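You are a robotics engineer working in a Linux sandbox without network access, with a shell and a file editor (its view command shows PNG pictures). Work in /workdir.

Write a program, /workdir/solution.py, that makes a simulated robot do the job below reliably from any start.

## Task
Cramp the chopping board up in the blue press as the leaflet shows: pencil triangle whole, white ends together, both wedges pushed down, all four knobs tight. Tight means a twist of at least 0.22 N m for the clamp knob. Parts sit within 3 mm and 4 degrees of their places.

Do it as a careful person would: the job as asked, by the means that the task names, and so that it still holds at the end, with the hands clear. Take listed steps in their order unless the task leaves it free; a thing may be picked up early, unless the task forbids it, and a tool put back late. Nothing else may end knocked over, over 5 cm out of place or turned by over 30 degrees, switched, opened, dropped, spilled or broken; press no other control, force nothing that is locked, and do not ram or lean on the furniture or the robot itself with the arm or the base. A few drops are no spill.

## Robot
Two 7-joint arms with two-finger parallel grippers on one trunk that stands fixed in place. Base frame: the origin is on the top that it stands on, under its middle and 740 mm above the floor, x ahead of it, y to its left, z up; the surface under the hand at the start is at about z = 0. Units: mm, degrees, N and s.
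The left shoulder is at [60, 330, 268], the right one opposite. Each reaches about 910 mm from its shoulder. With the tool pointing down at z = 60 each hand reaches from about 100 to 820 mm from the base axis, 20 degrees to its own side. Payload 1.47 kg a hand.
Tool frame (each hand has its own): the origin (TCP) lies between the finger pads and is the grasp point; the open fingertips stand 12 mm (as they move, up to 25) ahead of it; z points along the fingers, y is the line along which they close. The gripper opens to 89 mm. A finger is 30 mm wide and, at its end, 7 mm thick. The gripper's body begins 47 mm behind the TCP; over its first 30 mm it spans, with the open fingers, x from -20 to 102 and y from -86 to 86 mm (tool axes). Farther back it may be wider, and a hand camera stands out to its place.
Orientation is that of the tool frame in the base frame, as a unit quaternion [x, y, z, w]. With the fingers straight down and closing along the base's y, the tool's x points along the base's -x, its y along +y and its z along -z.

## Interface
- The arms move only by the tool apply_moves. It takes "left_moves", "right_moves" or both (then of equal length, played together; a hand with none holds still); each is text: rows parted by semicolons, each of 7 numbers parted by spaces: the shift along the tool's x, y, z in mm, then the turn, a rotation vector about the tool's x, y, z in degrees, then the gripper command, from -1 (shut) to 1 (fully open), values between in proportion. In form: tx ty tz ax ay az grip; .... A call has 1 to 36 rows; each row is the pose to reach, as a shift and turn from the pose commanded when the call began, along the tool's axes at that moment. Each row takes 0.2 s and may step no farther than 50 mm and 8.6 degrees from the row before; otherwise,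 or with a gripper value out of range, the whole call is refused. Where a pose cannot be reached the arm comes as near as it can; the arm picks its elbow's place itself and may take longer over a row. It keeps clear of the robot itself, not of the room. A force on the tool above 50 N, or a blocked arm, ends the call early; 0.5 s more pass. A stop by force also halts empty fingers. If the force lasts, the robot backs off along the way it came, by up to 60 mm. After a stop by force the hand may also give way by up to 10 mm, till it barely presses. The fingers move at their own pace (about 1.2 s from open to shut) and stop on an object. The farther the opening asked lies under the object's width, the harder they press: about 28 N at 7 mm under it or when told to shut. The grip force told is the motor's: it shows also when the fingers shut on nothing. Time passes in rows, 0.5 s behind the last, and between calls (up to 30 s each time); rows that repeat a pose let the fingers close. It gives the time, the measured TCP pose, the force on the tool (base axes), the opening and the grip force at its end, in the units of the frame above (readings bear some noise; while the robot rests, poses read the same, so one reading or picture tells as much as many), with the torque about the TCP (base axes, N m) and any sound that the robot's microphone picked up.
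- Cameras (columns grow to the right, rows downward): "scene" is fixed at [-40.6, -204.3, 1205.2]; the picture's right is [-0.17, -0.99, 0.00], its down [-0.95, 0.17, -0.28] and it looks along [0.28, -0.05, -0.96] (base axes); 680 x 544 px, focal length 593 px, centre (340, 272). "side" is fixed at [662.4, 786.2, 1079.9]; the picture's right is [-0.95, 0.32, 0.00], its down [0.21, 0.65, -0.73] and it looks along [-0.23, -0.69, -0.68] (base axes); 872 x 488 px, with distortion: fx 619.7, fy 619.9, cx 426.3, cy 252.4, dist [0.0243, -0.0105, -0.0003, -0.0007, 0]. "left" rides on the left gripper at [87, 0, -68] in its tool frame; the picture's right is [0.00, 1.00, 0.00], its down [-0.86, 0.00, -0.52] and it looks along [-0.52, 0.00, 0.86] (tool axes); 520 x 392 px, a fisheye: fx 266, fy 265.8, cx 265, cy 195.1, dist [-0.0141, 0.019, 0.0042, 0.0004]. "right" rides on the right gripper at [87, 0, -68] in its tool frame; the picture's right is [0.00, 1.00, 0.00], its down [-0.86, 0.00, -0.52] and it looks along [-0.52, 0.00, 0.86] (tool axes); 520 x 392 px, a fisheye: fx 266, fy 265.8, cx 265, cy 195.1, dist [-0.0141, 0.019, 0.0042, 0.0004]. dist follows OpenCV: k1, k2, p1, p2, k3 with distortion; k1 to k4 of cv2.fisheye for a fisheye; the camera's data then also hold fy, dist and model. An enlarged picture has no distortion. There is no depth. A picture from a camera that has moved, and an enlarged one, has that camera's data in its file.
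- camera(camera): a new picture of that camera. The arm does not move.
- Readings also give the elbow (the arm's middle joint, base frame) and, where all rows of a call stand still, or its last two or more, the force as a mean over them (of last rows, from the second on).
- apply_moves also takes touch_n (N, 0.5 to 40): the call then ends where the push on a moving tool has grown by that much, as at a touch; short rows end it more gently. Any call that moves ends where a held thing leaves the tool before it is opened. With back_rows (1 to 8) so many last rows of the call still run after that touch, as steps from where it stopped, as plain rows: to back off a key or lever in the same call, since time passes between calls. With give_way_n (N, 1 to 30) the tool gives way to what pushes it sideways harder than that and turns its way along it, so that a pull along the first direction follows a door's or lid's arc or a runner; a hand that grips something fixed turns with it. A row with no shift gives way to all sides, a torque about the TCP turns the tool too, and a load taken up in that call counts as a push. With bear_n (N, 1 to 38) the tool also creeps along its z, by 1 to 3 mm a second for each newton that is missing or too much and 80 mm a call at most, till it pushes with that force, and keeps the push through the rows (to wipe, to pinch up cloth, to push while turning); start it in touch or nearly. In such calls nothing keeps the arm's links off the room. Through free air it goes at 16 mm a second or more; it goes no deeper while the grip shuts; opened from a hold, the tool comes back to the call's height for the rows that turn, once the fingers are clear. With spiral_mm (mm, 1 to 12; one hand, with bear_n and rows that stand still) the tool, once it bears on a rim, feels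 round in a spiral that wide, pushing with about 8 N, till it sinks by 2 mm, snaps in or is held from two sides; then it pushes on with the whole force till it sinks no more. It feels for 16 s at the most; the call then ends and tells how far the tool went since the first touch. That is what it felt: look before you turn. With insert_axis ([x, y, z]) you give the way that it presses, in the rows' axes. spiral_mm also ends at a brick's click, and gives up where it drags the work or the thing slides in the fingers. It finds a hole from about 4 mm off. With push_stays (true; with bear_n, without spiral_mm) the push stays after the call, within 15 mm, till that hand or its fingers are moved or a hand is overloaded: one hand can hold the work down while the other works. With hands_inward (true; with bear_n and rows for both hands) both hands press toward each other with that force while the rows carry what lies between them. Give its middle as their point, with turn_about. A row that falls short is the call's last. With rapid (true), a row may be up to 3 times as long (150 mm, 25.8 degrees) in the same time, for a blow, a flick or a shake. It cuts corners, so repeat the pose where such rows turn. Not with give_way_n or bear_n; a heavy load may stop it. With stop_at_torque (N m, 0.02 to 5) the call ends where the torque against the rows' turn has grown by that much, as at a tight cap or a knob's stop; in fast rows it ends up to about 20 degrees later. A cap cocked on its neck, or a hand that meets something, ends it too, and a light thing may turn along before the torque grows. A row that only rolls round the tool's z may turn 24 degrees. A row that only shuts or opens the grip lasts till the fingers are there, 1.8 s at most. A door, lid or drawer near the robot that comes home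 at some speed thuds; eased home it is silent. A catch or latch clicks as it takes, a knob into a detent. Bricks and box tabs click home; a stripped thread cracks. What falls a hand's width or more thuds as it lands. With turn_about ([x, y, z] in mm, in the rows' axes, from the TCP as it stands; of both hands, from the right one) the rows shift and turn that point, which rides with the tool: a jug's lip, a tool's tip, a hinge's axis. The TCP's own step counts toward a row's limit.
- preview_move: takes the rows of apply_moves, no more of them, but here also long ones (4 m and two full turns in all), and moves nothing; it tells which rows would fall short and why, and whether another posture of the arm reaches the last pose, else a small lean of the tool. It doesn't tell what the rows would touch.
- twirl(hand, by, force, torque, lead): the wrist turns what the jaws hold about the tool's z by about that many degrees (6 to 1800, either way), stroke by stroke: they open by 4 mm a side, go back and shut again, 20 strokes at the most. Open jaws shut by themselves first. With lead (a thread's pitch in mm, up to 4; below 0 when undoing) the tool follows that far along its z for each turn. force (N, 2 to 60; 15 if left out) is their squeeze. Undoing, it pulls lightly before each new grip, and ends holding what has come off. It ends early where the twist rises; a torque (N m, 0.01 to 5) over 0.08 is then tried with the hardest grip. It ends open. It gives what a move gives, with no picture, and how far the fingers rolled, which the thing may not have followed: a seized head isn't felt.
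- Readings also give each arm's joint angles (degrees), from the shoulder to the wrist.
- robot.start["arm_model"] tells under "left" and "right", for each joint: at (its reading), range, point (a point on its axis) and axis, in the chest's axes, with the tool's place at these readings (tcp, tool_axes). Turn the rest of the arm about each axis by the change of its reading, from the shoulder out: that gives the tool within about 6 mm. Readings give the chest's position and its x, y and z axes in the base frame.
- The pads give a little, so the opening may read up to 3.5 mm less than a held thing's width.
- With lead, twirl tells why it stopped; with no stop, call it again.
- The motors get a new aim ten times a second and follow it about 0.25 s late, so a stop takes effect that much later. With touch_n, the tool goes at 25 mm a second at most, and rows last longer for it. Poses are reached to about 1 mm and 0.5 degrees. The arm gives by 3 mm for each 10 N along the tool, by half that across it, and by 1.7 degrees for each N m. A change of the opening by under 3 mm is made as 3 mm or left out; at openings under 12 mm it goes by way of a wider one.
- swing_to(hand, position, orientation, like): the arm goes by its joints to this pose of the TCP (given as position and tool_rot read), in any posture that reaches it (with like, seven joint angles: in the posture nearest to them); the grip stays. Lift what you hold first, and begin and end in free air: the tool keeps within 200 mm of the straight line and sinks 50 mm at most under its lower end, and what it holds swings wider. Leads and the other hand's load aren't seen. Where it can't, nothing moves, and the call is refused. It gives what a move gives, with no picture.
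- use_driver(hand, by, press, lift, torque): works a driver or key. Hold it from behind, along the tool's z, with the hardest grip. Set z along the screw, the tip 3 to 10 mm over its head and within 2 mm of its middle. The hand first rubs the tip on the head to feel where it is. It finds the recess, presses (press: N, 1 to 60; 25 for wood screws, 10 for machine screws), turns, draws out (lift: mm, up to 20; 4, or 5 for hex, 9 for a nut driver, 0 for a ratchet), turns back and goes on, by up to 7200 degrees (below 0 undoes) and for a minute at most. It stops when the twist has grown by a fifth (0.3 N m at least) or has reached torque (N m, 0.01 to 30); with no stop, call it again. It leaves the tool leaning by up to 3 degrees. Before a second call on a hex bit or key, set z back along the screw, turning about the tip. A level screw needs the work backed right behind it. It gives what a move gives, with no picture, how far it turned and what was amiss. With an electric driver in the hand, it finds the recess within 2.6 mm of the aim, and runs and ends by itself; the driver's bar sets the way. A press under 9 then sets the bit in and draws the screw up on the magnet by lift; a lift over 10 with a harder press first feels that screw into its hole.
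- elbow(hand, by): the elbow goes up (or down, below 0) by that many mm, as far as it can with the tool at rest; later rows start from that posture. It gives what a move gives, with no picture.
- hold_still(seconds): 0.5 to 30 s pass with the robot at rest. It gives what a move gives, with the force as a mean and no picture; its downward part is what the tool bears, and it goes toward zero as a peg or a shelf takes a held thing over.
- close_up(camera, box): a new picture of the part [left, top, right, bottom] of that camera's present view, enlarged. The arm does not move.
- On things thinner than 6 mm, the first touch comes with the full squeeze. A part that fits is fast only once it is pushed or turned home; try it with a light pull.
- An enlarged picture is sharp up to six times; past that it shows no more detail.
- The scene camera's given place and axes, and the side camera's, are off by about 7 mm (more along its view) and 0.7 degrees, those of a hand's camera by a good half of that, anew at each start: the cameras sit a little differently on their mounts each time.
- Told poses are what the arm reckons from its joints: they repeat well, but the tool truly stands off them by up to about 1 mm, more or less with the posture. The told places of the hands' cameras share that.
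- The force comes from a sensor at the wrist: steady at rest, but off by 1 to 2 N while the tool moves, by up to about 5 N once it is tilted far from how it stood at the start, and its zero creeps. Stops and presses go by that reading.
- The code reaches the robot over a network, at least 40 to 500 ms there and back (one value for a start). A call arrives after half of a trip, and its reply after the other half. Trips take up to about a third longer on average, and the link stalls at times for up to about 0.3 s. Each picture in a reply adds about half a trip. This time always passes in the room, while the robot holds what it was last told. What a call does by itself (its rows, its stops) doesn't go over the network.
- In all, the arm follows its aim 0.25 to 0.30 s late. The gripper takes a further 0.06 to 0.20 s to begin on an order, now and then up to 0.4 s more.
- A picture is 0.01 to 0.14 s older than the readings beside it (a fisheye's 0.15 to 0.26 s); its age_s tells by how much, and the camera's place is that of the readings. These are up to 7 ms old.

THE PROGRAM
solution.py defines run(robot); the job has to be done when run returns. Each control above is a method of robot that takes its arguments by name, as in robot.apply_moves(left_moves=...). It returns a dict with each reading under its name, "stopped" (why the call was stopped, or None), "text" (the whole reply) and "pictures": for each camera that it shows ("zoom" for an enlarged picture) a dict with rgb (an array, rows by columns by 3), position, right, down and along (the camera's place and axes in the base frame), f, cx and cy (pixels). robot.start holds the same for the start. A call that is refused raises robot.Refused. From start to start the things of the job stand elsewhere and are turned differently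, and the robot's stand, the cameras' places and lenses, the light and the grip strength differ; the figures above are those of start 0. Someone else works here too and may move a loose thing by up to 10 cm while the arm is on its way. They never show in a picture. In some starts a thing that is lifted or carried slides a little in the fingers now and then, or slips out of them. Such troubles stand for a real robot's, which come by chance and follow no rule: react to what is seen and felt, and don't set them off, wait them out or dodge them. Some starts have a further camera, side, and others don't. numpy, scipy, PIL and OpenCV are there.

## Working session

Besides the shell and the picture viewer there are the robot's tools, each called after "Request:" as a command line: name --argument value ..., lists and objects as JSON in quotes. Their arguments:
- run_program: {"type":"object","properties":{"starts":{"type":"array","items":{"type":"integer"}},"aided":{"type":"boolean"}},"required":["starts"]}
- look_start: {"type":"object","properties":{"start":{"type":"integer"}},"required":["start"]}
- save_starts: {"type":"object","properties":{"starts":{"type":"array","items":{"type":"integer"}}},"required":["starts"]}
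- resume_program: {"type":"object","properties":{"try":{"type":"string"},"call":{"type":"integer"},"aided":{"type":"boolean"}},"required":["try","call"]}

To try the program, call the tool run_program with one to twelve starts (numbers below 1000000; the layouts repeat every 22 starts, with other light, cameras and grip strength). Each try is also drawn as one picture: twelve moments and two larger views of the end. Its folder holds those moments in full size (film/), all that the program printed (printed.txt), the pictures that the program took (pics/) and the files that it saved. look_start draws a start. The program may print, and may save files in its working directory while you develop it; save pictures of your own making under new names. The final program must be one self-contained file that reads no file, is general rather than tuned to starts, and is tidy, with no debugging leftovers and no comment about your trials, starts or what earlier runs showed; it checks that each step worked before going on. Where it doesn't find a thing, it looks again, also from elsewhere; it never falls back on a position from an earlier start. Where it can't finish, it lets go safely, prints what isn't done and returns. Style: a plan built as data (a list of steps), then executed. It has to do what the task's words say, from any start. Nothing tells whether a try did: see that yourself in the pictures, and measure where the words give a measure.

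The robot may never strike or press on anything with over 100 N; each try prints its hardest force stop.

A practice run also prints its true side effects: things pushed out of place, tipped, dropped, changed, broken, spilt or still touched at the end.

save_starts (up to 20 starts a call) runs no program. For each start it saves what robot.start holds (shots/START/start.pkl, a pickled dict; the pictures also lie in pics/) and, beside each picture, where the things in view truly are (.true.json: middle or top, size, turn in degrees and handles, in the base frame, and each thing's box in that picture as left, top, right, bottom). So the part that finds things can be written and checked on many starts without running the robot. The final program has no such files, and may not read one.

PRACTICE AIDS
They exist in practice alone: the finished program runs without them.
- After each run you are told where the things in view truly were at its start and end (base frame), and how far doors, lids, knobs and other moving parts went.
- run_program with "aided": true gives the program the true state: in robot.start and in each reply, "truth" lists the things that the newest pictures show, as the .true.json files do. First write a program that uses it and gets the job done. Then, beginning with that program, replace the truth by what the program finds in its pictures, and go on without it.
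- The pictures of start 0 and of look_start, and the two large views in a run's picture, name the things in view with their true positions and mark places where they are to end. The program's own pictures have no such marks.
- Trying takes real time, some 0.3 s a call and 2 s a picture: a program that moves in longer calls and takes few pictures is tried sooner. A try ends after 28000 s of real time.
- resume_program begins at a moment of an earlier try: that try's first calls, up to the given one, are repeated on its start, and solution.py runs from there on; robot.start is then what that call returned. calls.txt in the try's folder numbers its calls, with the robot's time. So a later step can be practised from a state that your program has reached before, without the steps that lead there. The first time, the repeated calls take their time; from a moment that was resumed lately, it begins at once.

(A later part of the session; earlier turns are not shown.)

```bash
cd /workdir; cat src/c_bench.py src/d_arm.py
```

```text
# ---------------------------------------------------------------- the bench

WHOLE_AREA = ((0, 800), (-1000, 450))
GOOD_FIT = 0.52


def around(point, reach):
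    return tuple((value - reach, value + reach) for value in point[:2])


class Bench:
    """Where the press, the leaflet, the rack and the parts are, as far as they have been seen."""

    def __init__(self):
        self.press = Thing("press", "press", PRESS)
        self.leaflet = Thing("leaflet", "leaflet", LEAFLET)
        self.rack = Thing("rack", "rack", RACK)
        self.staves = [Thing(f"stave {k + 1}", "stave", shape) for k, shape in enumerate(STAVES)]
        self.parts = self.staves + [
            Thing(kind, kind, shape) for kind, shape, count in
            (("strip", STRIP, 2), ("wedge", WEDGE, 2), ("bar", BAR, 2), ("knob", KNOB, 4)) for _ in range(count)]
        self.border = None

    def things(self, without=None):
        return [thing for thing in [self.press, self.leaflet, self.rack] + COLUMNS + self.parts
                if thing.at is not None and thing is not without]

    def near(self, at, reach, without=None):
        return [thing for thing in self.things(without)
                if norm(thing.at[:2, 3] - at[:2, 3]) < reach + thing.shape.radius]

    def find_press(self, views):
        image = plan_view("press", views, WHOLE_AREA, 20)
        score, x, y, yaw = spot(image, WHOLE_AREA, rectangle(*PRESS.size[:2]), np.arange(-90, 90, 2), 1, (99, 99))[0]
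        if score < 0.5:
            raise Trouble("the press is not in sight")
        self.press.at, _ = settle(PRESS, flat(x, y, 0, yaw) @ flat(-7.5), views, (9, 7, 5, 3, 2))

    def find_leaflet(self, views):
        foot = [((3, 25), (-205, 205), 1.0), ((-25, -3), (-205, 205), -0.6),
                ((-5, 8), (220, 240), -0.2), ((-5, 8), (-240, -220), -0.2)]
        image = plan_view("leaflet", views, WHOLE_AREA, 0, [self.press])
        score, x, y, yaw = spot(image, WHOLE_AREA, foot, np.arange(-60, 61, 2), 1, (99, 99))[0]
        if score < 0.3:
            raise Trouble("the leaflet is not in sight")
        self.leaflet.at, _ = settle(SHEET, flat(x, y, 0, yaw), views, (9, 7, 5, 3, 2))

    def find_rack(self, views):
        slots = [((-24, 24), (side * 17.5, side * 27.5), 0.5) for side in (-1, 1)]
        teeth = [((-24, 24), (-15, 15), -0.5), ((-24, 24), (30, 41), -0.25), ((-24, 24), (-41, -30), -0.25)]
        pattern = [(xs, sorted(ys), weight) for xs, ys, weight in slots + teeth]
        image = plan_view("rack", views, WHOLE_AREA, 28, [self.press, self.leaflet])
        best = GOOD_FIT
        for score, x, y, yaw in spot(image, WHOLE_AREA, pattern, np.arange(0, 180, 10), 4, (30, 30)):
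            at, fit = settle(RACK, flat(x, y, 0, yaw), views, (3, 2, 1.5))
            if score > 0.3 and fit.support > best:
                best, self.rack.at = fit.support, at

    def judge(self, part, at, views, spans=(5, 3, 2, 1.5), free=False):
        """Fits the part near that pose; returns a score, the pose, and the share of it that is in sight."""
        blockers = self.near(at, part.shape.radius + 120, part)
        at, fit = settle(part.shape, at, views, spans, blockers, free)
        score = fit.support * ramp(likeness(part.kind, part.shape, at, views, blockers) or 0, 0, 0.8)
        better = by_holes(at, views) if part.kind == "bar" and abs(at[2, 2]) > 0.9999 else at
        return (0.3 * score, at, fit.seen) if better is None else (score, better, fit.seen)

    def fits_in(self, part, at):
        core = moved(at, 0.5 * part.shape.points)
        return clearance(core, self.near(at, part.shape.radius, part), 1) > 0

    def recognise(self, staves, at, views):
        """Tells by its pencil marks which of the staves lies there, and which way round."""
        scores = pencil_match(at, views)
        k, way = np.unravel_index(scores.argmax(), scores.shape)
        stave = self.staves[k] if scores.max() > 0.65 and self.staves[k] in staves else None
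        return stave, at @ flat(yaw=180 * way)

    def sightings(self, parts, views, area):
        """Places where one of these parts of a kind may be standing on the bench, as (score, part, pose)."""
        first = parts[0]
        length, width, height = first.shape.size
        long, resting = length > 100, flat(z=-first.shape.corners[:, 2].min())
        width = 40 if len(parts) > 1 and first.kind == "stave" else width + 2
        image = plan_view(first.kind, views, area, (0.9 if long else 0.75) * height, [self.press, self.leaflet])
        peaks = spot(image, area, rectangle(max(length, 28), width), np.arange(0, 180, 3 if long else 30),
                     2 + sum(part.kind == first.kind for part in self.parts), (max(0.6 * length, 33), max(0.8 * width, 20)))
        found = []
        for (score, x, y, yaw), turn in itertools.product(peaks, range(0, 180, 45) if first.kind == "wedge" else [0]):
            part, at = first, flat(x, y, 0, yaw + turn) @ resting
            if score < 0.25 or not self.fits_in(part, at):
                continue
            if first.kind == "stave":
                part, at = self.recognise(parts, settle(STAVES[2], at, views, (5, 3))[0], views)
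            if part:
                score, at, seen = self.judge(part, at, views, (7, 5, 3, 2, 1.5))
                found.append((score * ramp(seen, 0.2, 0.6), part, at))
        return sorted(found, key=lambda sighting: -sighting[0])

    def find_parts(self, parts, views, area):
        """Looks for those of the parts that are missing, standing on the bench as usual."""
        for kind in dict.fromkeys(part.kind for part in parts):
            missing = [part for part in parts if part.kind == kind and part.at is None]
            for score, seen_part, at in self.sightings(missing, views, area) if missing else ():
                part = next((part for part in missing if part.at is None and part.shape is seen_part.shape), None)
                if score > GOOD_FIT and part and self.fits_in(part, at):
                    part.at = at

    def find_fallen(self, part, views, area):
        """Poses that a part may have, however it lies, as (score, pose) with the likeliest first."""
        found, middle = [], flat(*np.mean(area, axis=1))
        guesses = hunt(part, views, area, self.near(middle, np.ptp(area, axis=1).max(), part))
        if part.last_seen is not None and norm((part.last_seen - self.press.at)[:2, 3]) < 200:
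            guesses += [(raised(part.last_seen, height - part.last_seen[2, 3]), True) for height in range(52, 100, 7)]
        for at, leans in guesses:
            score, at, seen = self.judge(part, at, views, (3, 2, 1.5, 1), leans)
            if part.kind == "stave":
                faces = sorted((at, at @ FLIPPED), key=lambda face: face[2, 2])
                stave, at = next((known for known in (self.recognise(self.staves, face, views) for face in faces)
                                  if known[0]), (part, faces[0]))
                score *= stave is part
            if self.fits_in(part, at):
                found.append((score * ramp(seen, 0.2, 0.6) - 0.06 * leans, at))
        return sorted(found, key=lambda sighting: -sighting[0])

    def refresh(self, view):
        """Follows the loose parts that this view shows well; one that is gone is sought nearby."""
        gone = []
        for part in self.parts:
            if part.at is not None and part.place is None and norm(part.at[:3, 3] - view.at[:3, 3]) < 400:
                score, at, seen = self.judge(part, part.at, [view])
                for slide in (-30, -15, 15, 30) if seen > 0.75 and score < 0.88 and part.kind in ("stave", "strip") else ():
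                    other = self.judge(part, part.at @ flat(slide), [view])
                    if other[0] > score + 0.05 and other[2] > 0.75:
                        score, at, seen = other
                if seen > 0.75 and score > GOOD_FIT:
                    part.at = at
                elif seen > 0.6 and score < 0.8 * GOOD_FIT:
                    gone.append(part)
        for part in gone:
            part.lose()
        for part in gone:
            self.find_parts([part], [view], around(part.last_seen[:3, 3], 130 + part.shape.radius))

    def mark_border(self):
        """Notes the part of the bench that the things take up: anywhere in it a part can be put down."""
        corners = [moved(thing.at, thing.shape.corners)[:, :2] for thing in self.parts + [self.press] if thing.at is not None]
        self.border = cv2.convexHull(np.float32(np.concatenate(corners)))

    def inside(self, point):
        """How far the point lies within the border."""
        return cv2.pointPolygonTest(self.border, (float(point[0]), float(point[1])), True)

    def free_places(self, part, resting, room):
        """Poses of the part, resting so on the bench with that much room around it, the nearest first."""
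        points = np.stack(np.meshgrid(*(np.arange(*span, 25) for span in WHOLE_AREA)), -1).reshape(-1, 2)
        for x, y in points[np.argsort(norm(points - part.last_seen[:2, 3], axis=1))]:
            things = self.near(flat(x, y), part.shape.radius + room, part)
            if self.inside((x, y)) > 25 and clearance(np.array([(x, y, 8)]), things, room + 8) >= room + 8:
                for yaw in range(0, 360, 45 if room > 20 else 15):
                    at = flat(x, y, 0, yaw) @ resting
                    if (min(map(self.inside, moved(at, part.shape.corners))) > 0
                            and clearance(moved(at, part.shape.points), things, room) >= room):
                        yield at


# ---------------------------------------------------------------- an arm

WIDE_OPEN = 89.0
SHOULDER_HEIGHT, WRIST_BACK, WRIST_OUT = 268.0, 247.0, 76.0
FOLDED, STRETCHED, MOST_TWIST = 132.0, 642.0, 160.0
CARRY_HEIGHT = 130.0
PARKING_BEARINGS = {"left": 105.0, "right": -55.0}
CAMERA = np.array([87.0, 0.0, -68.0])


class Arm:
    """One arm with its gripper and camera, and what it holds."""

    def __init__(self, robot, side, bench):
        self.robot, self.side, self.bench = robot, side, bench
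        self.base, self.eye = ARM_BASES[side], Eye()
        self.handed = 1 if side == "right" else -1
        self.other_shoulder = SHOULDERS["left" if side == "right" else "right"]
        self.held = self.hold = self.held_width = None
        self.missed = []
        self.read(robot.start)
        self.opening = self.width

    def read(self, reply):
        def reading(name):
            return np.array(reply[f"{self.side}_{name}"], float)
        self.tool = pose(reading("position"), Rotation.from_quat(reading("tool_rot")).as_rotvec(degrees=True))
        self.force, self.moment, self.joints = reading("force"), reading("moment"), reading("joint angles")
        self.elbow = reading("elbow")
        self.width, self.stopped = float(reading("gripper_width")), reply["stopped"] or ""
        if self.held and self.width < self.held_width - 5:
            part, self.held = self.held, None
            part.last_seen = self.held_at()
            raise Trouble(f"the {part.name} slipped out of the fingers")

    # -- reach and room

    def polar(self, tool):
        """A tool pose as radius, bearing, height, twist and two angles of lean."""
        offset = tool[:2, 3] - self.base
        bearing = np.degrees(np.arctan2(offset[1], offset[0]))
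        local = flat(yaw=-bearing) @ tool @ DOWN
        lean = unit(np.cross((0, 0, 1), local[:3, 2])) * tilt_of(local)
        return np.array([norm(offset), bearing, tool[2, 3], yaw_of(turned(*-lean) @ local), lean[0], lean[1]])

    def from_polar(self, radius, bearing, height, twist, *lean):
        return flat(*self.base, 0, bearing) @ pose((radius, 0, height), (*lean, 0)) @ flat(yaw=twist) @ DOWN

    def reaches(self, tool):
        wrist = tool[:3, 3] - WRIST_BACK * tool[:3, 2]
        out = norm(wrist[:2] - self.base) - WRIST_OUT
        stretch = np.hypot(out, wrist[2] - SHOULDER_HEIGHT)
        twist, _, inward = self.polar(tool)[3:]
        spare = 45 * (tilt_of(tool @ DOWN) > 30)
        return (out > 20 + spare and FOLDED + spare <= stretch <= STRETCHED - spare
                and abs(twist) <= MOST_TWIST + 0.5 - 0.7 * spare and inward > -28
                and not any(norm(way[:2, 3]) < 25 and abs(way[2, 3]) < 150 and np.trace(way[:3, :3]) > 2.75
                            for way in (inv(goal) @ tool for goal in self.missed)))

    def obstacles(self, part):
        return self.bench.near(part.at, part.shape.radius + 330, part) + [self.other_shoulder]

    def room(self, tool, enough, hold=None, part=None):
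        """How much room the hand has at that pose, with what it holds."""
        part, hold = part or self.held, self.hold if hold is None else hold
        points = hand_points(tool, part.shape.size[1] if part else self.opening)
        if part:
            points = np.vstack([points, moved(tool @ hold, part.shape.points)])
        return min(clearance(points, self.bench.things(part) + [self.other_shoulder], enough), points[:, 2].min())

    # -- moving

    def order(self, control, **details):
        try:
            self.read(control(**details))
        except self.robot.Refused as refusal:
            raise Trouble(f"the {self.side} arm refused a move: {refusal}") from refusal

    def play(self, rows, **options):
        """Sends rows of shift and turn; tells whether one of the options ended them early."""
        grip = np.clip(2 * self.opening / WIDE_OPEN - 1, -1, 1)
        text = "; ".join(" ".join(f"{value:.3f}" for value in (*row, grip)) for row in rows)
        self.order(self.robot.apply_moves, **{f"{self.side}_moves": text}, **options)
        if self.stopped and not options:
            raise Trouble(f"the {self.side} arm was stopped: {self.stopped}")
        return bool(self.stopped)

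    def follow(self, poses, rest=2, **options):
        for start in range(0, len(poses), 20):
            ways = [inv(self.tool) @ goal for goal in poses[start:start + 20]]
            if self.play([(*way[:3, 3], *turn_of(way)) for way in self.line(np.eye(4), ways[0], 48, 8.4) + ways[1:]
                          + ways[-1:] * rest], **options):
                return True
            short = inv(self.tool) @ poses[start + len(ways) - 1]
            if not options and (norm(short[:3, 3]) > 15 or norm(turn_of(short)) > 6):
                raise Trouble(f"the {self.side} arm fell short of its aim")
        return False

    @staticmethod
    def line(first, last, step, turn=7.5):
        way = inv(first) @ last
        count = int(max(norm(way[:3, 3]) / step, norm(turn_of(way)) / turn)) + 1
        return [between(first, last, (k + 1) / count) for k in range(count)]

    def move(self, goal, step=30):
        self.follow(self.line(self.tool, goal, step))

    def feel(self, goal, force, step=3):
        """Goes toward the goal slowly; tells whether it touched something on the way."""
        return self.follow(self.line(self.tool, goal, step), touch_n=force)

    def shift(self, way):
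        self.play([(*way @ self.tool[:3, :3], 0, 0, 0)] * 2)

    def press(self, goal, most, patience=0, along=(0, 0, -1)):
        """Pushes straight to the goal with that force at most, making up for how the arm gives; then eases off."""
        aim, unloaded, stalls, along = self.tool[:3, 3].copy(), self.force, 0, np.array(along)
        for _ in range(50):
            way, force = goal[:3, 3] - self.tool[:3, 3], self.force - unloaded
            left, push = way @ along, -force @ along
            stalls += push > most
            if left < 0.4 or stalls > patience:
                break
            ahead = 0 if push > most else np.clip(left, 1.4, 2.5 if push < most - 8 else 1.4)
            step = 0.7 * (way - left * along) + 0.2 * (force + push * along) + ahead * along
            self.shift(step)
            aim += step
        self.shift(self.tool[:3, 3] - aim)

    def lift(self, by):
        self.move(raised(self.tool, by), 15)

    def arc(self, start, end, height, bulge):
        """A way round the arm's base, no lower than that height, as a list of poses."""
        start, end = start.copy(), end.copy()
        start[2], end[2] = max(start[2], height), max(end[2], height)
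        change = end - start
        length = norm([abs(change[0]) + 3 * abs(bulge), np.radians(change[1]) * max(start[0], end[0]), change[2]])
        count = int(max(length / 38, np.hypot(change[1] + change[3], norm(change[4:]) + 0.5 * abs(change[1])) / 7)) + 1
        poses = []
        for share in np.linspace(0, 1, count + 1):
            radius, *rest = start + share * change
            farthest = WRIST_OUT + np.sqrt(STRETCHED ** 2 - (rest[1] + WRIST_BACK - SHOULDER_HEIGHT) ** 2)
            poses.append(self.from_polar(min(radius + bulge * np.sin(np.pi * share), max(farthest, min(start[0], end[0]))), *rest))
        return poses

    def raise_elbow(self):
        """Lifts the elbow when it has drifted aside from the line between the shoulder and the wrist."""
        x, y = unit(backed(self.tool, WRIST_BACK)[:2, 3] - self.base)
        if abs((self.elbow[:2] - self.base) @ (-y, x)) > 75:
            self.order(self.robot.elbow, hand=self.side, by=250)

    def high_pose(self):
        """A pose high above the bench, near the hand's bearing, at which the arm can change its posture."""
        _, bearing, _, twist = self.polar(self.tool)[:4]
        return self.from_polar(520, self.handed * min(self.handed * bearing, 55), 360, np.clip(twist, -120, 120), 0, 0)

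    def unwind(self, high):
        """Swings the arm, whose upper arm twists as it moves about, to that pose in its plain posture."""
        _, bearing, _, twist = self.handed * self.polar(high)[:4]
        self.order(self.robot.swing_to, hand=self.side, position=high[:3, 3].tolist(),
                   orientation=Rotation.from_matrix(high[:3, :3]).as_quat().tolist(),
                   like=[bearing, 9, 0, 84, 0, 87, -twist])

    def travel(self, goal, lowest=CARRY_HEIGHT):
        """Goes to the goal through free air; a goal that the empty hand misses is not chosen again."""
        missed = self.missed
        self.missed = missed if self.held else missed + [goal]
        self.go_round(goal, lowest)
        self.missed = missed
        if abs(self.joints[2]) > 75:
            high = self.high_pose()
            self.go_round(high, CARRY_HEIGHT)
            self.unwind(high)
            self.go_round(goal, lowest)

    def go_round(self, goal, lowest):
        """Goes up, round and down to the goal, on the lowest way that has room."""
        self.raise_elbow()
        start, end = self.polar(self.tool), self.polar(goal)
        wound = -self.handed * self.joints[6]
        start[3] = wound + wrapped(start[3] - wound)
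        best, way, given = 1.0, None, None
        for height, bulge in itertools.product((lowest, 170, 230, 340), (0, 70, -70, 150)):
            poses = self.arc(start, end, height, bulge)
            if bulge >= 0 or min(self.polar(tool)[0] for tool in poses) > 220:
                first, *rooms, last = (self.room(tool, 16) for tool in poses)
                given = given or (first, last)
                room = min([16, *rooms] + [room for room, least in zip((first, last), given) if room < least - 1])
                if room > best + 0.5:
                    best, way = room, poses
                if room >= 16:
                    break
        if way is None:
            raise Trouble(f"the {self.side} arm has no clear way")
        stops = [self.tool] + way + [goal]
        self.follow([tool for first, last in zip(stops, stops[1:]) if not np.allclose(first, last, atol=0.02)
                     for tool in self.line(first, last, 45)] or [goal])
        self.raise_elbow()

    def retreat(self):
        """Gets the hand up and away from the work, with empty fingers opened first."""
        if not self.held and self.width > self.opening + 5:
            self.grip(self.width + 7)
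        if not self.held and tilt_of(self.tool @ DOWN) > 30:
            self.move(backed(self.tool, 60), 15)
        if self.tool[2, 3] < CARRY_HEIGHT + 25:
            self.lift(CARRY_HEIGHT + 30 - self.tool[2, 3])

    def clear_of(self, tool):
        """The nearest pose with room: above that one with a part in hand, else back along the fingers."""
        poses = [raised(tool, by) if self.held else backed(tool, by) for by in range(14, 150, 8)]
        return max(poses, key=lambda near: self.room(near, 14))

    def park(self):
        parked = self.from_polar(420, PARKING_BEARINGS[self.side], 360, 0, 0, 0)
        if norm(self.tool[:3, 3] - parked[:3, 3]) > 20:
            self.travel(parked)

    def grip(self, opening):
        self.opening = opening
        self.play([np.zeros(6)])

    def let_go(self, margin):
        part, self.held = self.held, None
        part.put(self.tool @ self.hold)
        self.grip(min(self.width + margin, WIDE_OPEN))

    def roll(self, angle, step, **options):
        count = int(abs(angle) / step - 1e-6) + 1
        return self.play([(0, 0, 0, 0, 0, angle * (k + 1) / count) for k in range(count)], **options)

    def bear(self, force, seconds=0.6, **options):
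        return self.play([np.zeros(6)] * round(5 * seconds), bear_n=force, **options)

    # -- looking

    def look(self):
        picture = self.robot.camera(camera=self.side)["pictures"][self.side]
        return View(picture, self.eye, self.tool, self.width)

    @staticmethod
    def viewpoint(x, y, height, yaw, pitch):
        """The tool pose that puts the camera at that place."""
        return flat(x, y, height, yaw) @ DOWN @ turned(y=pitch) @ pose(-CAMERA)

    def look_at(self, point, yaw, height=230):
        """Takes a picture from above that point, or from as near to that as the arm can."""
        self.opening = WIDE_OPEN
        inward = unit(self.base - point[:2])
        for back, up, turn in itertools.product((0, 50, -50, 110, 180), (0, 70, 150), (0, 180, 90, -90)):
            tool = self.viewpoint(*(point[:2] + back * inward), height + up, yaw + turn, 20)
            if self.reaches(tool) and self.room(tool, 20) >= 20:
                self.travel(tool)
                return self.look()
        raise Trouble(f"the {self.side} hand can't look there")

    def check_hold(self):
        """Sees how the held part lies in the fingers now."""
        view, pads = self.look(), pose((0, 0, fingertip(self.width) - 6))

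        def refit(hold):
            def placing(values, _):
                return self.tool @ pads @ pose(values[:3], (0, values[3], values[4])) @ inv(pads) @ hold
            fit = align(self.held.shape, [view], placing, (1, 0.3, 2, 1.5, 0.3), (6, 4, 3, 2, 1.5, 1.5))
            return fit.support, inv(self.tool) @ placing(fit.values, view)
        support, hold = refit(self.hold)
        if support < 0.65:
            slides = [pose((dx, 0, dz)) @ pads @ turned(y=pitch) @ inv(pads) @ self.hold
                      for dx, dz, pitch in itertools.product((-7, 0, 7), (0, 6), (-8, 0, 8))]
            support, hold = max([(support + 0.12, hold)] + [refit(slid) for slid in slides], key=lambda found: found[0])
        if support < 0.5:
            raise Trouble(f"the {self.held.name} is not seen in the fingers")
        self.hold = hold

    def carrying(self, at):
        """The tool pose that puts the held part at that pose."""
        return at @ inv(self.hold)

    def held_at(self):
        return self.tool @ self.hold
```

```bash
cd /workdir; cat src/a_geo.py; cat build.sh resume.sh dev/hooks.py
```

```text
"""Cramps the chopping board up in the blue press, as the leaflet shows.

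Both hand cameras survey the bench and are calibrated on the press. PLAN, at the
end of the file, lists the leaflet's steps; each step fetches its part, looks at
how it lies in the fingers, puts it in place by touch and checks the result.
Units are mm, degrees and N. Poses are 4 x 4 matrices. The press's frame has x
toward its back fence and y toward its side fence, with the origin on the bench.
"""
import itertools
from collections import namedtuple

import cv2
import numpy as np
from numpy.linalg import inv, norm
from scipy.optimize import linear_sum_assignment
from scipy.spatial.transform import Rotation


class Trouble(Exception):
    """Something did not work, so that the step has to be tried again."""


def attempt(action, *subjects, **details):
    """Runs the action; tells whether it went through."""
    try:
        action(*subjects, **details)
        return True
    except Trouble as trouble:
        print(trouble)
        return False


# ---------------------------------------------------------------- geometry

def pose(shift=(0, 0, 0), turn=(0, 0, 0)):
    matrix = np.eye(4)
    matrix[:3, :3] = cv2.Rodrigues(np.radians(np.array(turn, float)))[0]
    matrix[:3, 3] = shift
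    return matrix


def flat(x=0.0, y=0.0, z=0.0, yaw=0.0):
    return pose((x, y, z), (0, 0, yaw))


def turned(x=0.0, y=0.0, z=0.0):
    return pose(turn=(x, y, z))


FLIPPED = DOWN = turned(x=180)


def moved(matrix, points):
    return np.asarray(points, float) @ matrix[:3, :3].T + matrix[:3, 3]


def turn_of(matrix):
    return Rotation.from_matrix(matrix[:3, :3]).as_rotvec(degrees=True)


def yaw_of(matrix):
    return np.degrees(np.arctan2(matrix[1, 0], matrix[0, 0]))


def raised(matrix, by):
    return flat(z=by) @ matrix


def backed(tool, by):
    return tool @ flat(z=-by)


def between(first, last, share):
    way = inv(first) @ last
    return first @ pose(share * way[:3, 3], share * turn_of(way))


def tilt_of(matrix):
    return np.degrees(np.arccos(np.clip(matrix[2, 2], -1, 1)))


def unit(vectors):
    return vectors / (norm(vectors, axis=-1, keepdims=True) + 1e-12)


def wrapped(angle):
    return (angle + 180) % 360 - 180


def ramp(value, low, high):
    return np.clip((value - low) / (high - low), 0, 1)


def block(x, y, z, top_x=None, top_y=None):
    """The two end faces of a box, or of a tapered one."""
    def face(xs, ys, height):
        (x0, x1), (y0, y1) = sorted(xs), sorted(ys)
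        return [(x0, y0, height), (x1, y0, height), (x1, y1, height), (x0, y1, height)]
    return np.array([face(x, y, z[0]), face(top_x or x, top_y or y, z[1])], float)


def centred(length, width, height):
    return block((-length / 2, length / 2), (-width / 2, width / 2), (-height / 2, height / 2))


def post(x, y, radius, z, sides=8):
    """The two end faces of an upright cylinder."""
    angles = np.arange(sides) * 2 * np.pi / sides
    return np.array([[(x + radius * np.cos(a), y + radius * np.sin(a), h) for a in angles] for h in z])


class Shape:
    """A body made of convex prisms, with its planes, edges and points on its skin."""

    def __init__(self, prisms, spacing=7.0):
        self.prisms = prisms
        self.corners = np.concatenate([prism.reshape(-1, 3) for prism in prisms])
        self.size = np.ptp(self.corners, axis=0)
        self.radius = norm(self.corners, axis=1).max()
        self.planes, edges, skin = [], [], []
        for low, top in prisms:
            n = len(low)
            faces = [np.array([low[i], low[(i + 1) % n], top[(i + 1) % n], top[i]]) for i in range(n)] + [low, top]
            middle = (low.mean(0) + top.mean(0)) / 2
            normals = unit(np.array([np.cross(f[2] - f[0], f[3] - f[1]) for f in faces]))
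            normals *= np.sign([normal @ (f.mean(0) - middle) for normal, f in zip(normals, faces)])[:, None]
            self.planes.append((normals, np.array([normal @ f[0] for normal, f in zip(normals, faces)])))
            for i in range(n):
                edges += [(low[i], low[(i + 1) % n], normals[i], normals[n]),
                          (top[i], top[(i + 1) % n], normals[i], normals[n + 1]),
                          (low[i], top[i], normals[i], normals[i - 1])]
            for face, normal in zip(faces, normals):
                quads = [face] if len(face) == 4 else [
                    (face[i], face[(i + 1) % n], face.mean(0), face.mean(0)) for i in range(n)]
                for a, b, c, d in quads:
                    s, t = (np.linspace(0, 1, int(norm(side) / spacing) + 2) for side in (b - a, d - a))
                    s, t = (grid.reshape(-1, 1) for grid in np.meshgrid(s, t))
                    points = (1 - t) * (a + s * (b - a)) + t * (d + s * (c - d))
                    skin.append(np.hstack([points, np.tile(normal, (len(points), 1))]))
        self.edges = np.array(edges)
        self.skin, self.skin_normals = np.hsplit(np.concatenate(skin), 2)
        self.points = np.unique(self.skin.round(2), axis=0)
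        first, last, normal_a, normal_b = self.edges.transpose(1, 0, 2)
        lengths = norm(last - first, axis=1)
        counts = np.int32(np.ceil(lengths / max(self.radius / 5, 10)))
        edge = np.repeat(np.arange(len(counts)), counts)
        share = np.concatenate([(np.arange(count) + 0.5) / count for count in counts])[:, None]
        self.edge_spots = (first[edge] + share * (last - first)[edge], unit(last - first)[edge],
                           normal_a[edge], normal_b[edge], np.float32(lengths / counts)[edge])

    def distance(self, points):
        """How far points stay from the body at least; below zero inside."""
        return np.min([(points @ normals.T - offsets).max(-1) for normals, offsets in self.planes], axis=0)

    def hides(self, points, eye):
        hidden = np.zeros(len(points), bool)
        for normals, offsets in self.planes:
            rate = (eye - points) @ normals.T
            share = (offsets - 0.3 - points @ normals.T) / np.where(np.abs(rate) < 1e-9, 1e-9, rate)
            enters = np.where(rate <= -1e-9, share, 0).max(1).clip(0)
            hidden |= enters < np.where(rate > -1e-9, share, 1).min(1).clip(None, 1)
        return hidden


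class Thing:
    """A shape somewhere on the bench."""

    def __init__(self, name, kind, shape, at=None):
        self.name, self.kind, self.shape, self.at = name, kind, shape, at
        self.last_seen = self.place = self.height = None

    def lose(self):
        if self.at is not None:
            self.last_seen, self.at = self.at, None

    def put(self, at):
        """Notes where it is; strips and bars are the same either way up."""
        self.at = at @ FLIPPED if self.kind in ("strip", "bar") and at[2, 2] < 0 else at

    def distance(self, points):
        return self.shape.distance(moved(inv(self.at), points))

    def top(self):
        return moved(self.at, self.shape.corners)[:, 2].max()


# ---------------------------------------------------------------- the things of the job

RAIL_TOP, BOARD_TOP, BAR_TOP, STUD_TOP = 30.0, 50.0, 72.0, 82.0
SIDE_FENCE, BACK_FENCE, STUD_X, STUD_Y = 142.0, 111.0, 75.0, 172.0
WEDGE_SLOPE = np.degrees(np.arctan(5 / 60))
STAVE_WIDTHS = (34, 44, 38, 46, 36, 42)
STRIP_WIDTH = 16
STAVE_PLACES = SIDE_FENCE - STRIP_WIDTH - np.cumsum(STAVE_WIDTHS) + np.array(STAVE_WIDTHS) / 2
PENCIL_TRIANGLE = np.array([(-52, 111), (52, 111), (0, -101)], float)

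PRESS = Shape([block((-109.5, 124.5), (-194.5, 194.5), (0, 12)),
               block((60, 90), (-190, 190), (12, RAIL_TOP)),
               block((-90, -60), (-190, 190), (12, RAIL_TOP)),
               block((-105, 105), (SIDE_FENCE, 158), (12, 46)),
               block((BACK_FENCE, 124.5), (-110, 120), (12, 44)),
               block((-56, 56), (-185, -136.5), (12, 48), top_y=(-185, -142.5))]
              + [post(x, y, 3.8, (RAIL_TOP, STUD_TOP)) for x in (-STUD_X, STUD_X) for y in (-STUD_Y, STUD_Y)], 15)
LEAFLET = Shape([block((0, 200), (-210, 210), (0, 262), top_x=(138, 146))], 40)
SHEET = Shape([block((0, 2), (-210, 210), (0, 262), top_x=(139, 141))], 40)
RACK = Shape([block((-25, 25), ys, (0, 28)) for ys in ((-42, -28.5), (-16.5, 16.5), (28.5, 42))], 10)
STRIP = Shape([centred(200, STRIP_WIDTH, 18)])
BAR = Shape([centred(380, 28, 22)])
WEDGE = Shape([block((-4, 4), (-15, 15), (-30, 30), top_x=(-9, 9))], 5)
KNOB = Shape([post(0, 0, 9.6, (-15, 0), 12), post(0, 0, 17, (0, 13), 16)], 6)
STAVES = [Shape([centred(220, width, 20)]) for width in STAVE_WIDTHS]

ARM_BASES = {"left": np.array([60.0, 330.0]), "right": np.array([60.0, -330.0])}
COLUMNS = [Thing("column", "robot", Shape([post(0, 0, radius, (0, height), 12)], 200), flat(x, y))
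           for (x, y), radius, height in [(ARM_BASES["left"], 68, 340), (ARM_BASES["right"], 68, 340),
                                          ((0, 0), 70, 340)]]
SHOULDERS = {side: Thing("shoulder", "robot", Shape([post(0, 0, 120, (170, 600), 12)], 200), flat(*base))
             for side, base in ARM_BASES.items()}


def fingertip(opening):
    """How far the fingertips stand ahead of the tool's origin."""
    return float(np.interp(opening, (0, 10, 18, 28, 35, 45, 55, 70, 89),
                           (24.5, 25.1, 25.4, 25.2, 24.7, 23.7, 22, 18.8, 12.5)))


Gripper = namedtuple("Gripper", "fingers points")
GRIPPERS = {}
GRIPPER_BODY = Shape([block((-38, 38), (-53, 53), (-47, -130)), block((20, 106), (-40, 40), (-50, -92)),
                      block((-60, -30), (-35, 35), (-85, -130)), post(0, 0, 55, (-130, -270))], 22)

WRIST = Shape([post(0, 0, 95, (-175, -320))], 40)


def gripper(opening):
    """The hand's shape at this opening, in the tool's frame."""
    opening = round(opening)
    if opening not in GRIPPERS:
        tip, prisms = fingertip(opening), []
        for side in (-1, 1):
            def span(inner, outer):
                return side * (opening / 2 + inner), side * (opening / 2 + outer)
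            prisms += [block((-15, 15), span(0, 7), (tip, tip - 5.5)),
                       block((-15, 15), span(0, 12.5), (tip - 5.5, tip - 36)),
                       block((-17, 17), span(0, 14), (tip - 36, tip - 64), top_y=span(-8, 42))]
        fingers = Shape(prisms, 8)
        GRIPPERS[opening] = Gripper(fingers, np.vstack([fingers.points, GRIPPER_BODY.points]))
    return GRIPPERS[opening]


def hand_points(tool, opening):
    """Points on the hand at that pose; where it leans far, on the wrist too."""
    points = gripper(opening).points
    return moved(tool, np.vstack([points, WRIST.points]) if tilt_of(tool @ DOWN) > 30 else points)


def clearance(points, things, enough=30.0):
    """The least distance between the points and the things, up to what is enough."""
    low, high, least = points.min(0), points.max(0), enough
    for thing in things:
        corners = moved(thing.at, thing.shape.corners)
        near, far = corners.min(0) - least - 0.1, corners.max(0) + least + 0.1
        if least > 0 and ((high < near) | (low > far)).any():
            continue
        close = points[((points > np.minimum(near, corners.min(0))) & (points < np.maximum(far, corners.max(0)))).all(1)]
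        if len(close):
            least = min(least, thing.distance(close).min())
    return least


#!/bin/bash
cd /workdir
cat src/*.py > solution.py
[ "$1" = final ] || cat dev/hooks.py >> solution.py
for f in "${@:2}"; do cat $f >> solution.py; done
python3 -c "import solution" && wc -l solution.py
#!/bin/bash
# resume.sh RUNDIR STEP [extra files]
cd /workdir
python3 - "$1" "$2" <<'P'
import sys,glob,os
run,step=sys.argv[1],int(sys.argv[2])
f=glob.glob(f'runs/{run}/**/states.txt',recursive=True)[0]
for line in open(f):
    n,calls,text=line.split(' ',2)
    if int(n)==step:
        open('dev/_resume.py','w').write(f"\n_S['state']={text.strip()!r}\n_S['calls']={calls}\nPLAN=PLAN[{step+int(os.environ.get('SHIFT',0))}:]\n")
        print('resume',run,'call',calls)
P
./build.sh dev dev/_resume.py "${@:3}"


# ================= dev hooks
import time as _time, functools as _ft, traceback as _tb, pickle as _pk
np.set_printoptions(precision=1, suppress=True, linewidth=200)
_S = dict(calls=0, pics=0, t=0, depth=0, job=None)
def _p(at):
    return 'None' if at is None else f"({at[0,3]:.1f},{at[1,3]:.1f},{at[2,3]:.1f} y{yaw_of(at):.1f} t{min(tilt_of(at),180-tilt_of(at)):.1f})"
def _s(v):
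    if isinstance(v, np.ndarray) and v.shape == (4, 4): return _p(v)
    if isinstance(v, Thing): return v.name + _p(v.at)
    if isinstance(v, Arm): return v.side
    if isinstance(v, Grasp): return f"G[{v.score:.1f} {_p(v.tool)} o{v.opening:.0f}]"
    if isinstance(v, Fit): return f"Fit[s{v.support:.2f} seen{v.seen:.2f} {np.round(v.values,1)}]"
    if isinstance(v, (float, np.floating)): return f"{v:.2f}"
    if isinstance(v, (Job, Bench, View, Eye, Shape)) or callable(v): return ''
    if isinstance(v, (list, tuple)): return '[' + ','.join(_s(x) for x in v[:5]).strip(',') + ']'
    return str(v)
def _trace(owner, name, after=None, enter=False):
    f = getattr(owner, name, None) if owner else globals().get(name)
    if f is None: return
    static = owner and isinstance(owner.__dict__.get(name), staticmethod)
    @_ft.wraps(f)
    def g(*a, **k):
        head = name + '(' + ' '.join(x for x in [_s(v) for v in a] + [f'{n}={_s(v)}' for n, v in k.items()] if x) + ')'
        if enter: print(f"#{_S['calls']} t{_S['t']:.0f} >> {head}")
        r = f(*a, **k)
        if not enter or r is not None: print(f"#{_S['calls']}   {head} -> {_s(r)} {after(*a) if after else ''}")
        return r
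    if owner: setattr(owner, name, staticmethod(g) if static else g)
    else: globals()[name] = g
def _st(a, *_):
    s = f"| {_p(a.tool)} f{a.force} m{np.round(a.moment*100).astype(int)} w{a.width}"
    if a.held is not None: s += ' part' + _p(inv(a.bench.press.at) @ a.tool @ a.hold)
    return s + (' STOP:' + a.stopped[:90] if a.stopped and 'as was asked' not in a.stopped else '')
for _n in ('feel', 'bear', 'roll', 'grip', 'shift'): _trace(Arm, _n, _st)
_trace(Arm, 'travel', lambda a, g, *_: f"err{a.tool[:3,3]-g[:3,3]} q{a.joints.round()}")
_trace(Arm, 'unwind', lambda a, *_: str(a.joints.round()))
_trace(Arm, 'look', lambda a: f"pic{_S['pics']}")
_trace(Arm, 'check_hold', lambda a: 'hold' + _p(a.hold) + str(turn_of(DOWN @ a.hold).round(1)))
for _n in ('fetch', 'search', 'put_aside', 'recover', 'lower_onto_rails', 'shove', 'push_down', 'wind', 'rearrange', 'over_studs', 'slide_wedge', 'drag', 'loosen', 'search_near', 'spare_place'): _trace(Job, _n, enter=True)
_trace(Job, 'locate', lambda j, a, p, *_: _s(p)); _trace(Job, 'inspect', lambda j, p, place, *_: str(np.array(j.offset(p, place))) + ' sup ' + ' '.join(f'{v:.2f}' for v in _S.pop('sup', [])))
_trace(Bench, 'find_fallen')
for _n in ('pick_up', 'set_down'): _trace(None, _n, enter=True)
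_trace(None, 'calibrate')
_trace(Thing, 'lose')
_align = align
def align(*a, **k):
    r = _align(*a, **k)
    import sys
    who = sys._getframe(1).f_code.co_name, sys._getframe(2).f_code.co_name
    if who[0] == 'refit' and who[1] == 'check_hold' : print('      ', who[1], _s(r))
    if 'inspect' in who: _S.setdefault('sup', []).append(r.support)
    return r
class _Robot:
    def __init__(s, r): s.r = r; s.start = r.start; s.Refused = r.Refused
    def __getattr__(s, n):
        def f(*a, **k):
            _S['calls'] += 1
            r = getattr(s.r, n)(*a, **k)
            _S['t'] = r.get('time', _S['t']) or _S['t']; _S['pics'] += len(r.get('pictures') or {})
            if 'crack' in r['text']: print('!!SOUND crack')
            if n in ('elbow', 'swing_to'): print('   ', n, k, r.get(k['hand'] + '_joint angles'))
            return r
        return f
def _dump(job):
    import json
    def r(a): return None if a is None else np.round(a, 5).tolist()
    b = job.bench
    return json.dumps(dict(things=[(r(t.at), r(t.place), r(t.last_seen), getattr(t, 'height', None)) for t in [b.press, b.leaflet, b.rack] + b.parts],
        border=r(b.border), eyes=[(r(a.eye.mount), r(a.eye.tint)) for a in job.arms.values()]))
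def _load(job, text):
    import json
    d = json.loads(text); b = job.bench
    def r(a): return None if a is None else np.array(a)
    for t, (at, place, seen, h) in zip([b.press, b.leaflet, b.rack] + b.parts, d['things']):
        t.at, t.place, t.last_seen, t.height = r(at), r(place), r(seen), h
        if seen is not None and t.last_seen.shape == (3,): t.last_seen = flat(*seen)
    b.border = np.float32(d['border'])
    for a, (m, t) in zip(job.arms.values(), d['eyes']): a.eye.mount, a.eye.tint, a.eye.calibrated = r(m), r(t), True
def _wrapstep(n, st):
    def skill(job, **k):
        _S['job'] = job
        if _S.get('state'): _load(job, _S.pop('state'))
        if n and _S.get('step') != n:
            with open('states.txt', 'a') as f: f.write(f"{n} {_S['calls']} {_dump(job)}\n")
        _S['step'] = n
        print(f"#{_S['calls']} t{_S['t']:.0f} ===== {n} {st.what} {k} real{_time.time()-_S['t0']:.0f}")
        st.skill(job, **k)
        if st.skill.__name__ == 'survey':
            for t in job.bench.things(): print('   ', _s(t), end='')
            print('\n    missing', [p.name for p in job.bench.parts if p.at is None])
    return Step(st.what, skill, st.details)
PLAN = [_wrapstep(n, st) for n, st in enumerate(PLAN)]
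_attempt = attempt
def attempt(action, *a, **k):
    def act():
        try: action(*a, **k)
        except Trouble: print('!!TROUBLE', end=' '); raise
    return _attempt(act)
_run = run
def run(robot):
    _S['t0'] = _time.time()
    try: _run(_Robot(robot))
    except Exception: print('!!CRASH', _tb.format_exc())
    print(f"END calls {_S['calls']} pics {_S['pics']} t{_S['t']} real{_time.time()-_S['t0']:.0f}")
    print('\n' * 3000)
```

```bash
cd /workdir; ls runs/026_start17; for s in 24 35 17 18 19; do echo == $s; grep -E 'push_down|inspect\(wedge|slide_wedge' runs/026_start$s/printed.txt | cut -c1-170; done
```

```text
calls.txt
film
film.png
pics
printed.txt
solution.py
states.txt
== 24
#326 t696 >> push_down(wedge(349.7,-406.2,50.9 y-90.0 t4.8))
#352   push_down(wedge(349.7,-406.2,50.9 y-90.0 t4.8)) -> 4.99 
#355   inspect(wedge(349.7,-406.2,50.9 y-90.0 t4.8) (34.0,-136.5,50.9 y-90.0 t4.8) 0.35) -> None [ 1.4 -3.6 -0.6  0.5] sup 0.65 0.65 0.37 0.51 0.11 0.49 0.94
#355 t736 >> push_down(wedge(281.7,-406.2,50.9 y-90.0 t4.8))
#378   push_down(wedge(281.7,-406.2,50.9 y-90.0 t4.8)) -> -2.01 
#382   inspect(wedge(281.7,-406.2,50.9 y-90.0 t4.8) (-34.0,-136.5,50.9 y-90.0 t4.8) 0.35) -> None [ 0.8 -0.2  0.   0. ] sup 1.00 0.71 0.76 1.00 0.44 0.41 0.42
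#382 t780 >> push_down(wedge(351.0,-409.7,50.3 y-90.5 t4.8))
#396   push_down(wedge(351.0,-409.7,50.3 y-90.5 t4.8)) -> -2.91 
#396 t806 >> push_down(wedge(282.5,-406.4,50.9 y-89.9 t4.8))
#402   push_down(wedge(282.5,-406.4,50.9 y-89.9 t4.8)) -> -2.51 
#437 t909 >> push_down(wedge(351.0,-409.7,50.3 y-90.5 t4.8))
#446   push_down(wedge(351.0,-409.7,50.3 y-90.5 t4.8)) -> -2.91 
#448   inspect(wedge(351.0,-409.7,50.3 y-90.5 t4.8) (34.0,-136.5,50.9 y-90.0 t4.8) 0.35) -> None [ 1.6 -0.2  0.   0.1] sup 1.00 1.00 0.56 0.81 0.36 0.40 0.39
#448 t935 >> push_down(wedge(282.5,-406.4,50.9 y-89.9 t4.8))
#454   push_down(wedge(282.5,-406.4,50.9 y-89.9 t4.8)) -> -2.51 
#458   inspect(wedge(282.5,-406.4,50.9 y-89.9 t4.8) (-34.0,-136.5,50.9 y-90.0 t4.8) 0.35) -> None [ 0.8 -0.3  0.   0.1] sup 1.00 1.00 0.75 1.00 0.43 0.46 0.36
#458 t959 >> push_down(wedge(351.3,-406.4,50.9 y-90.1 t4.8))
#466   push_down(wedge(351.3,-406.4,50.9 y-90.1 t4.8)) -> -3.01 
#466 t978 >> push_down(wedge(282.4,-406.5,50.9 y-90.1 t4.8))
#473   push_down(wedge(282.4,-406.5,50.9 y-90.1 t4.8)) -> -2.51 
== 35
#311 t606 >> push_down(wedge(281.1,-407.3,50.9 y-90.0 t4.8))
#329   push_down(wedge(281.1,-407.3,50.9 y-90.0 t4.8)) -> -1.41 
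#333   inspect(wedge(281.1,-407.3,50.9 y-90.0 t4.8) (-34.0,-136.5,50.9 y-90.0 t4.8) 0.35) -> None [1.2 0.3 0.  0. ] sup 1.00 0.71 0.71 1.00 0.51 0.50 0.42
#333 t636 >> push_down(wedge(349.1,-407.3,50.9 y-90.0 t4.8))
#345   push_down(wedge(349.1,-407.3,50.9 y-90.0 t4.8)) -> -0.81 
#347   inspect(wedge(349.1,-407.3,50.9 y-90.0 t4.8) (34.0,-136.5,50.9 y-90.0 t4.8) 0.35) -> None [1.4 0.  0.  0.2] sup 1.00 1.00 0.47 1.00 0.51 0.51 0.27
#347 t662 >> push_down(wedge(282.2,-407.0,50.9 y-90.0 t4.8))
#354   push_down(wedge(282.2,-407.0,50.9 y-90.0 t4.8)) -> -1.21 
#354 t677 >> push_down(wedge(350.5,-407.3,50.9 y-89.9 t4.8))
#360   push_down(wedge(350.5,-407.3,50.9 y-89.9 t4.8)) -> -0.71 
#393 t763 >> push_down(wedge(282.2,-407.0,50.9 y-90.0 t4.8))
#401   push_down(wedge(282.2,-407.0,50.9 y-90.0 t4.8)) -> -1.31 
#405   inspect(wedge(282.2,-407.0,50.9 y-90.0 t4.8) (-34.0,-136.5,50.9 y-90.0 t4.8) 0.35) -> None [1.6 0.  0.  0. ] sup 1.00 1.00 0.61 1.00 0.52 0.47 0.39
#405 t791 >> push_down(wedge(350.5,-407.3,50.9 y-89.9 t4.8))
#413   push_down(wedge(350.5,-407.3,50.9 y-89.9 t4.8)) -> -0.71 
#415   inspect(wedge(350.5,-407.3,50.9 y-89.9 t4.8) (34.0,-136.5,50.9 y-90.0 t4.8) 0.35) -> None [1.5 0.1 0.  0. ] sup 1.00 1.00 0.42 1.00 0.50 0.50 0.45
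#415 t814 >> push_down(wedge(282.7,-407.2,50.9 y-90.0 t4.8))
#421   push_down(wedge(282.7,-407.2,50.9 y-90.0 t4.8)) -> -1.21 
#421 t828 >> push_down(wedge(350.6,-407.2,50.9 y-90.1 t4.8))
#427   push_down(wedge(350.6,-407.2,50.9 y-90.1 t4.8)) -> -0.71 
== 17
#308 t636 >> push_down(wedge(281.7,-405.8,50.9 y-90.0 t4.8))
#334   push_down(wedge(281.7,-405.8,50.9 y-90.0 t4.8)) -> 0.89 
#338   inspect(wedge(281.7,-405.8,50.9 y-90.0 t4.8) (-34.0,-136.5,50.9 y-90.0 t4.8) 0.35) -> None [ 1.2 -1.2  0.   0.2] sup 1.00 0.64 0.75 1.00 0.35 0.41 1.00
#338 t677 >> push_down(wedge(349.7,-405.8,50.9 y-90.0 t4.8))
#356   push_down(wedge(349.7,-405.8,50.9 y-90.0 t4.8)) -> -2.91 
#358   inspect(wedge(349.7,-405.8,50.9 y-90.0 t4.8) (34.0,-136.5,50.9 y-90.0 t4.8) 0.35) -> None [1.7 0.5 0.  0.3] sup 1.00 1.00 0.63 0.82 0.37 0.43 0.48
#358 t710 >> push_down(wedge(283.0,-407.0,50.9 y-90.2 t4.8))
#374   push_down(wedge(283.0,-407.0,50.9 y-90.2 t4.8)) -> -1.11 
#374 t736 >> push_down(wedge(351.5,-405.4,50.9 y-90.4 t4.8))
#380   push_down(wedge(351.5,-405.4,50.9 y-90.4 t4.8)) -> -2.81 
#422 t848 >> push_down(wedge(283.0,-407.0,50.9 y-90.2 t4.8))
#430   push_down(wedge(283.0,-407.0,50.9 y-90.2 t4.8)) -> -1.21 
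#434   inspect(wedge(283.0,-407.0,50.9 y-90.2 t4.8) (-34.0,-136.5,50.9 y-90.0 t4.8) 0.35) -> None [ 1.8 -0.4  0.   0.2] sup 1.00 0.75 0.70 1.00 0.38 0.33 0.46
#434 t876 >> push_down(wedge(351.5,-405.4,50.9 y-90.4 t4.8))
#441   push_down(wedge(351.5,-405.4,50.9 y-90.4 t4.8)) -> -2.81 
#443   inspect(wedge(351.5,-405.4,50.9 y-90.4 t4.8) (34.0,-136.5,50.9 y-90.0 t4.8) 0.35) -> None [1.6 0.8 0.  0.2] sup 1.00 1.00 0.65 0.83 0.39 0.47 0.40
#443 t899 >> push_down(wedge(283.5,-406.2,50.9 y-89.9 t4.8))
#450   push_down(wedge(283.5,-406.2,50.9 y-89.9 t4.8)) -> -1.21 
#450 t914 >> push_down(wedge(351.4,-405.0,50.9 y-90.2 t4.8))
#456   push_down(wedge(351.4,-405.0,50.9 y-90.2 t4.8)) -> -2.71 
== 18
#305 t608 >> push_down(wedge(349.3,-406.1,50.9 y-90.0 t4.8))
#322   push_down(wedge(349.3,-406.1,50.9 y-90.0 t4.8)) -> -1.51 
#324   inspect(wedge(349.3,-406.1,50.9 y-90.0 t4.8) (34.0,-136.5,50.9 y-90.0 t4.8) 0.35) -> None [0.8 0.9 0.  0.3] sup 1.00 1.00 0.51 0.76 1.00 0.48 0.29
#324 t633 >> push_down(wedge(281.3,-406.1,50.9 y-90.0 t4.8))
#348   push_down(wedge(281.3,-406.1,50.9 y-90.0 t4.8)) -> 7.29 
#352   inspect(wedge(281.3,-406.1,50.9 y-90.0 t4.8) (-34.0,-136.5,50.9 y-90.0 t4.8) 0.35) -> None [ 0.2 -4.8 -0.6  0.5] sup 0.52 0.42 0.51 0.51 0.48 0.50 0.69
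#352 t673 >> push_down(wedge(350.1,-405.2,50.9 y-90.3 t4.8))
#360   push_down(wedge(350.1,-405.2,50.9 y-90.3 t4.8)) -> -1.41 
#360 t692 >> push_down(wedge(281.5,-410.9,50.3 y-89.5 t4.8))
#377   push_down(wedge(281.5,-410.9,50.3 y-89.5 t4.8)) -> -0.71 
#413 t799 >> push_down(wedge(350.1,-405.2,50.9 y-90.3 t4.8))
#421   push_down(wedge(350.1,-405.2,50.9 y-90.3 t4.8)) -> -1.31 
#423   inspect(wedge(350.1,-405.2,50.9 y-90.3 t4.8) (34.0,-136.5,50.9 y-90.0 t4.8) 0.35) -> None [0.8 0.8 0.  0.2] sup 1.00 1.00 0.57 0.77 0.32 0.44 0.37
#423 t823 >> push_down(wedge(281.5,-410.9,50.3 y-89.5 t4.8))
#429   push_down(wedge(281.5,-410.9,50.3 y-89.5 t4.8)) -> -1.11 
#433   inspect(wedge(281.5,-410.9,50.3 y-89.5 t4.8) (-34.0,-136.5,50.9 y-90.0 t4.8) 0.35) -> None [ 0.9 -0.4  0.   0.1] sup 1.00 1.00 0.67 1.00 0.30 0.23 0.45
#433 t847 >> push_down(wedge(350.1,-405.3,50.9 y-90.2 t4.8))
#440   push_down(wedge(350.1,-405.3,50.9 y-90.2 t4.8)) -> -1.11 
#440 t864 >> push_down(wedge(282.3,-406.5,50.9 y-90.1 t4.8))
#446   push_down(wedge(282.3,-406.5,50.9 y-90.1 t4.8)) -> -1.21 
== 19
#308 t642 >> push_down(wedge(278.8,-406.0,50.9 y-89.9 t4.8))
#334   push_down(wedge(278.8,-406.0,50.9 y-89.9 t4.8)) -> -1.31 
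#338   inspect(wedge(278.8,-406.0,50.9 y-89.9 t4.8) (-34.0,-136.5,50.9 y-90.0 t4.8) 0.35) -> None [-0.6  0.   0.   0. ] sup 1.00 1.00 0.76 0.73 0.36 0.41 0.44
#338 t685 >> push_down(wedge(346.8,-405.8,50.9 y-89.9 t4.8))
#364   push_down(wedge(346.8,-405.8,50.9 y-89.9 t4.8)) -> 6.39 
#366   inspect(wedge(346.8,-405.8,50.9 y-89.9 t4.8) (34.0,-136.5,50.9 y-90.0 t4.8) 0.35) -> None [-1.1 -3.5 -0.6  0.2] sup 0.57 0.55 0.32 0.50 0.58 0.68 0.95
#366 t727 >> push_down(wedge(278.2,-405.9,50.9 y-89.9 t4.8))
#372   push_down(wedge(278.2,-405.9,50.9 y-89.9 t4.8)) -> -1.51 
#372 t741 >> push_down(wedge(345.7,-409.3,50.3 y-89.7 t4.8))
#386   push_down(wedge(345.7,-409.3,50.3 y-89.7 t4.8)) -> -0.61 
#427 t862 >> push_down(wedge(278.2,-405.9,50.9 y-89.9 t4.8))
#436   push_down(wedge(278.2,-405.9,50.9 y-89.9 t4.8)) -> -1.41 
#440   inspect(wedge(278.2,-405.9,50.9 y-89.9 t4.8) (-34.0,-136.5,50.9 y-90.0 t4.8) 0.35) -> None [-0.8  0.1  0.   0.5] sup 1.00 1.00 0.75 0.76 0.46 0.35 0.41
#440 t891 >> push_down(wedge(345.7,-409.3,50.3 y-89.7 t4.8))
#448   push_down(wedge(345.7,-409.3,50.3 y-89.7 t4.8)) -> -1.11 
#450   inspect(wedge(345.7,-409.3,50.3 y-89.7 t4.8) (34.0,-136.5,50.9 y-90.0 t4.8) 0.35) -> None [-0.3  0.5  0.   0.2] sup 1.00 1.00 0.58 0.72 0.30 0.41 0.38
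#450 t916 >> push_down(wedge(278.0,-405.9,50.9 y-90.4 t4.8))
#457   push_down(wedge(278.0,-405.9,50.9 y-90.4 t4.8)) -> -1.51 
#457 t931 >> push_down(wedge(346.5,-405.3,50.9 y-90.0 t4.8))
#463   push_down(wedge(346.5,-405.3,50.9 y-90.0 t4.8)) -> -0.81 
```

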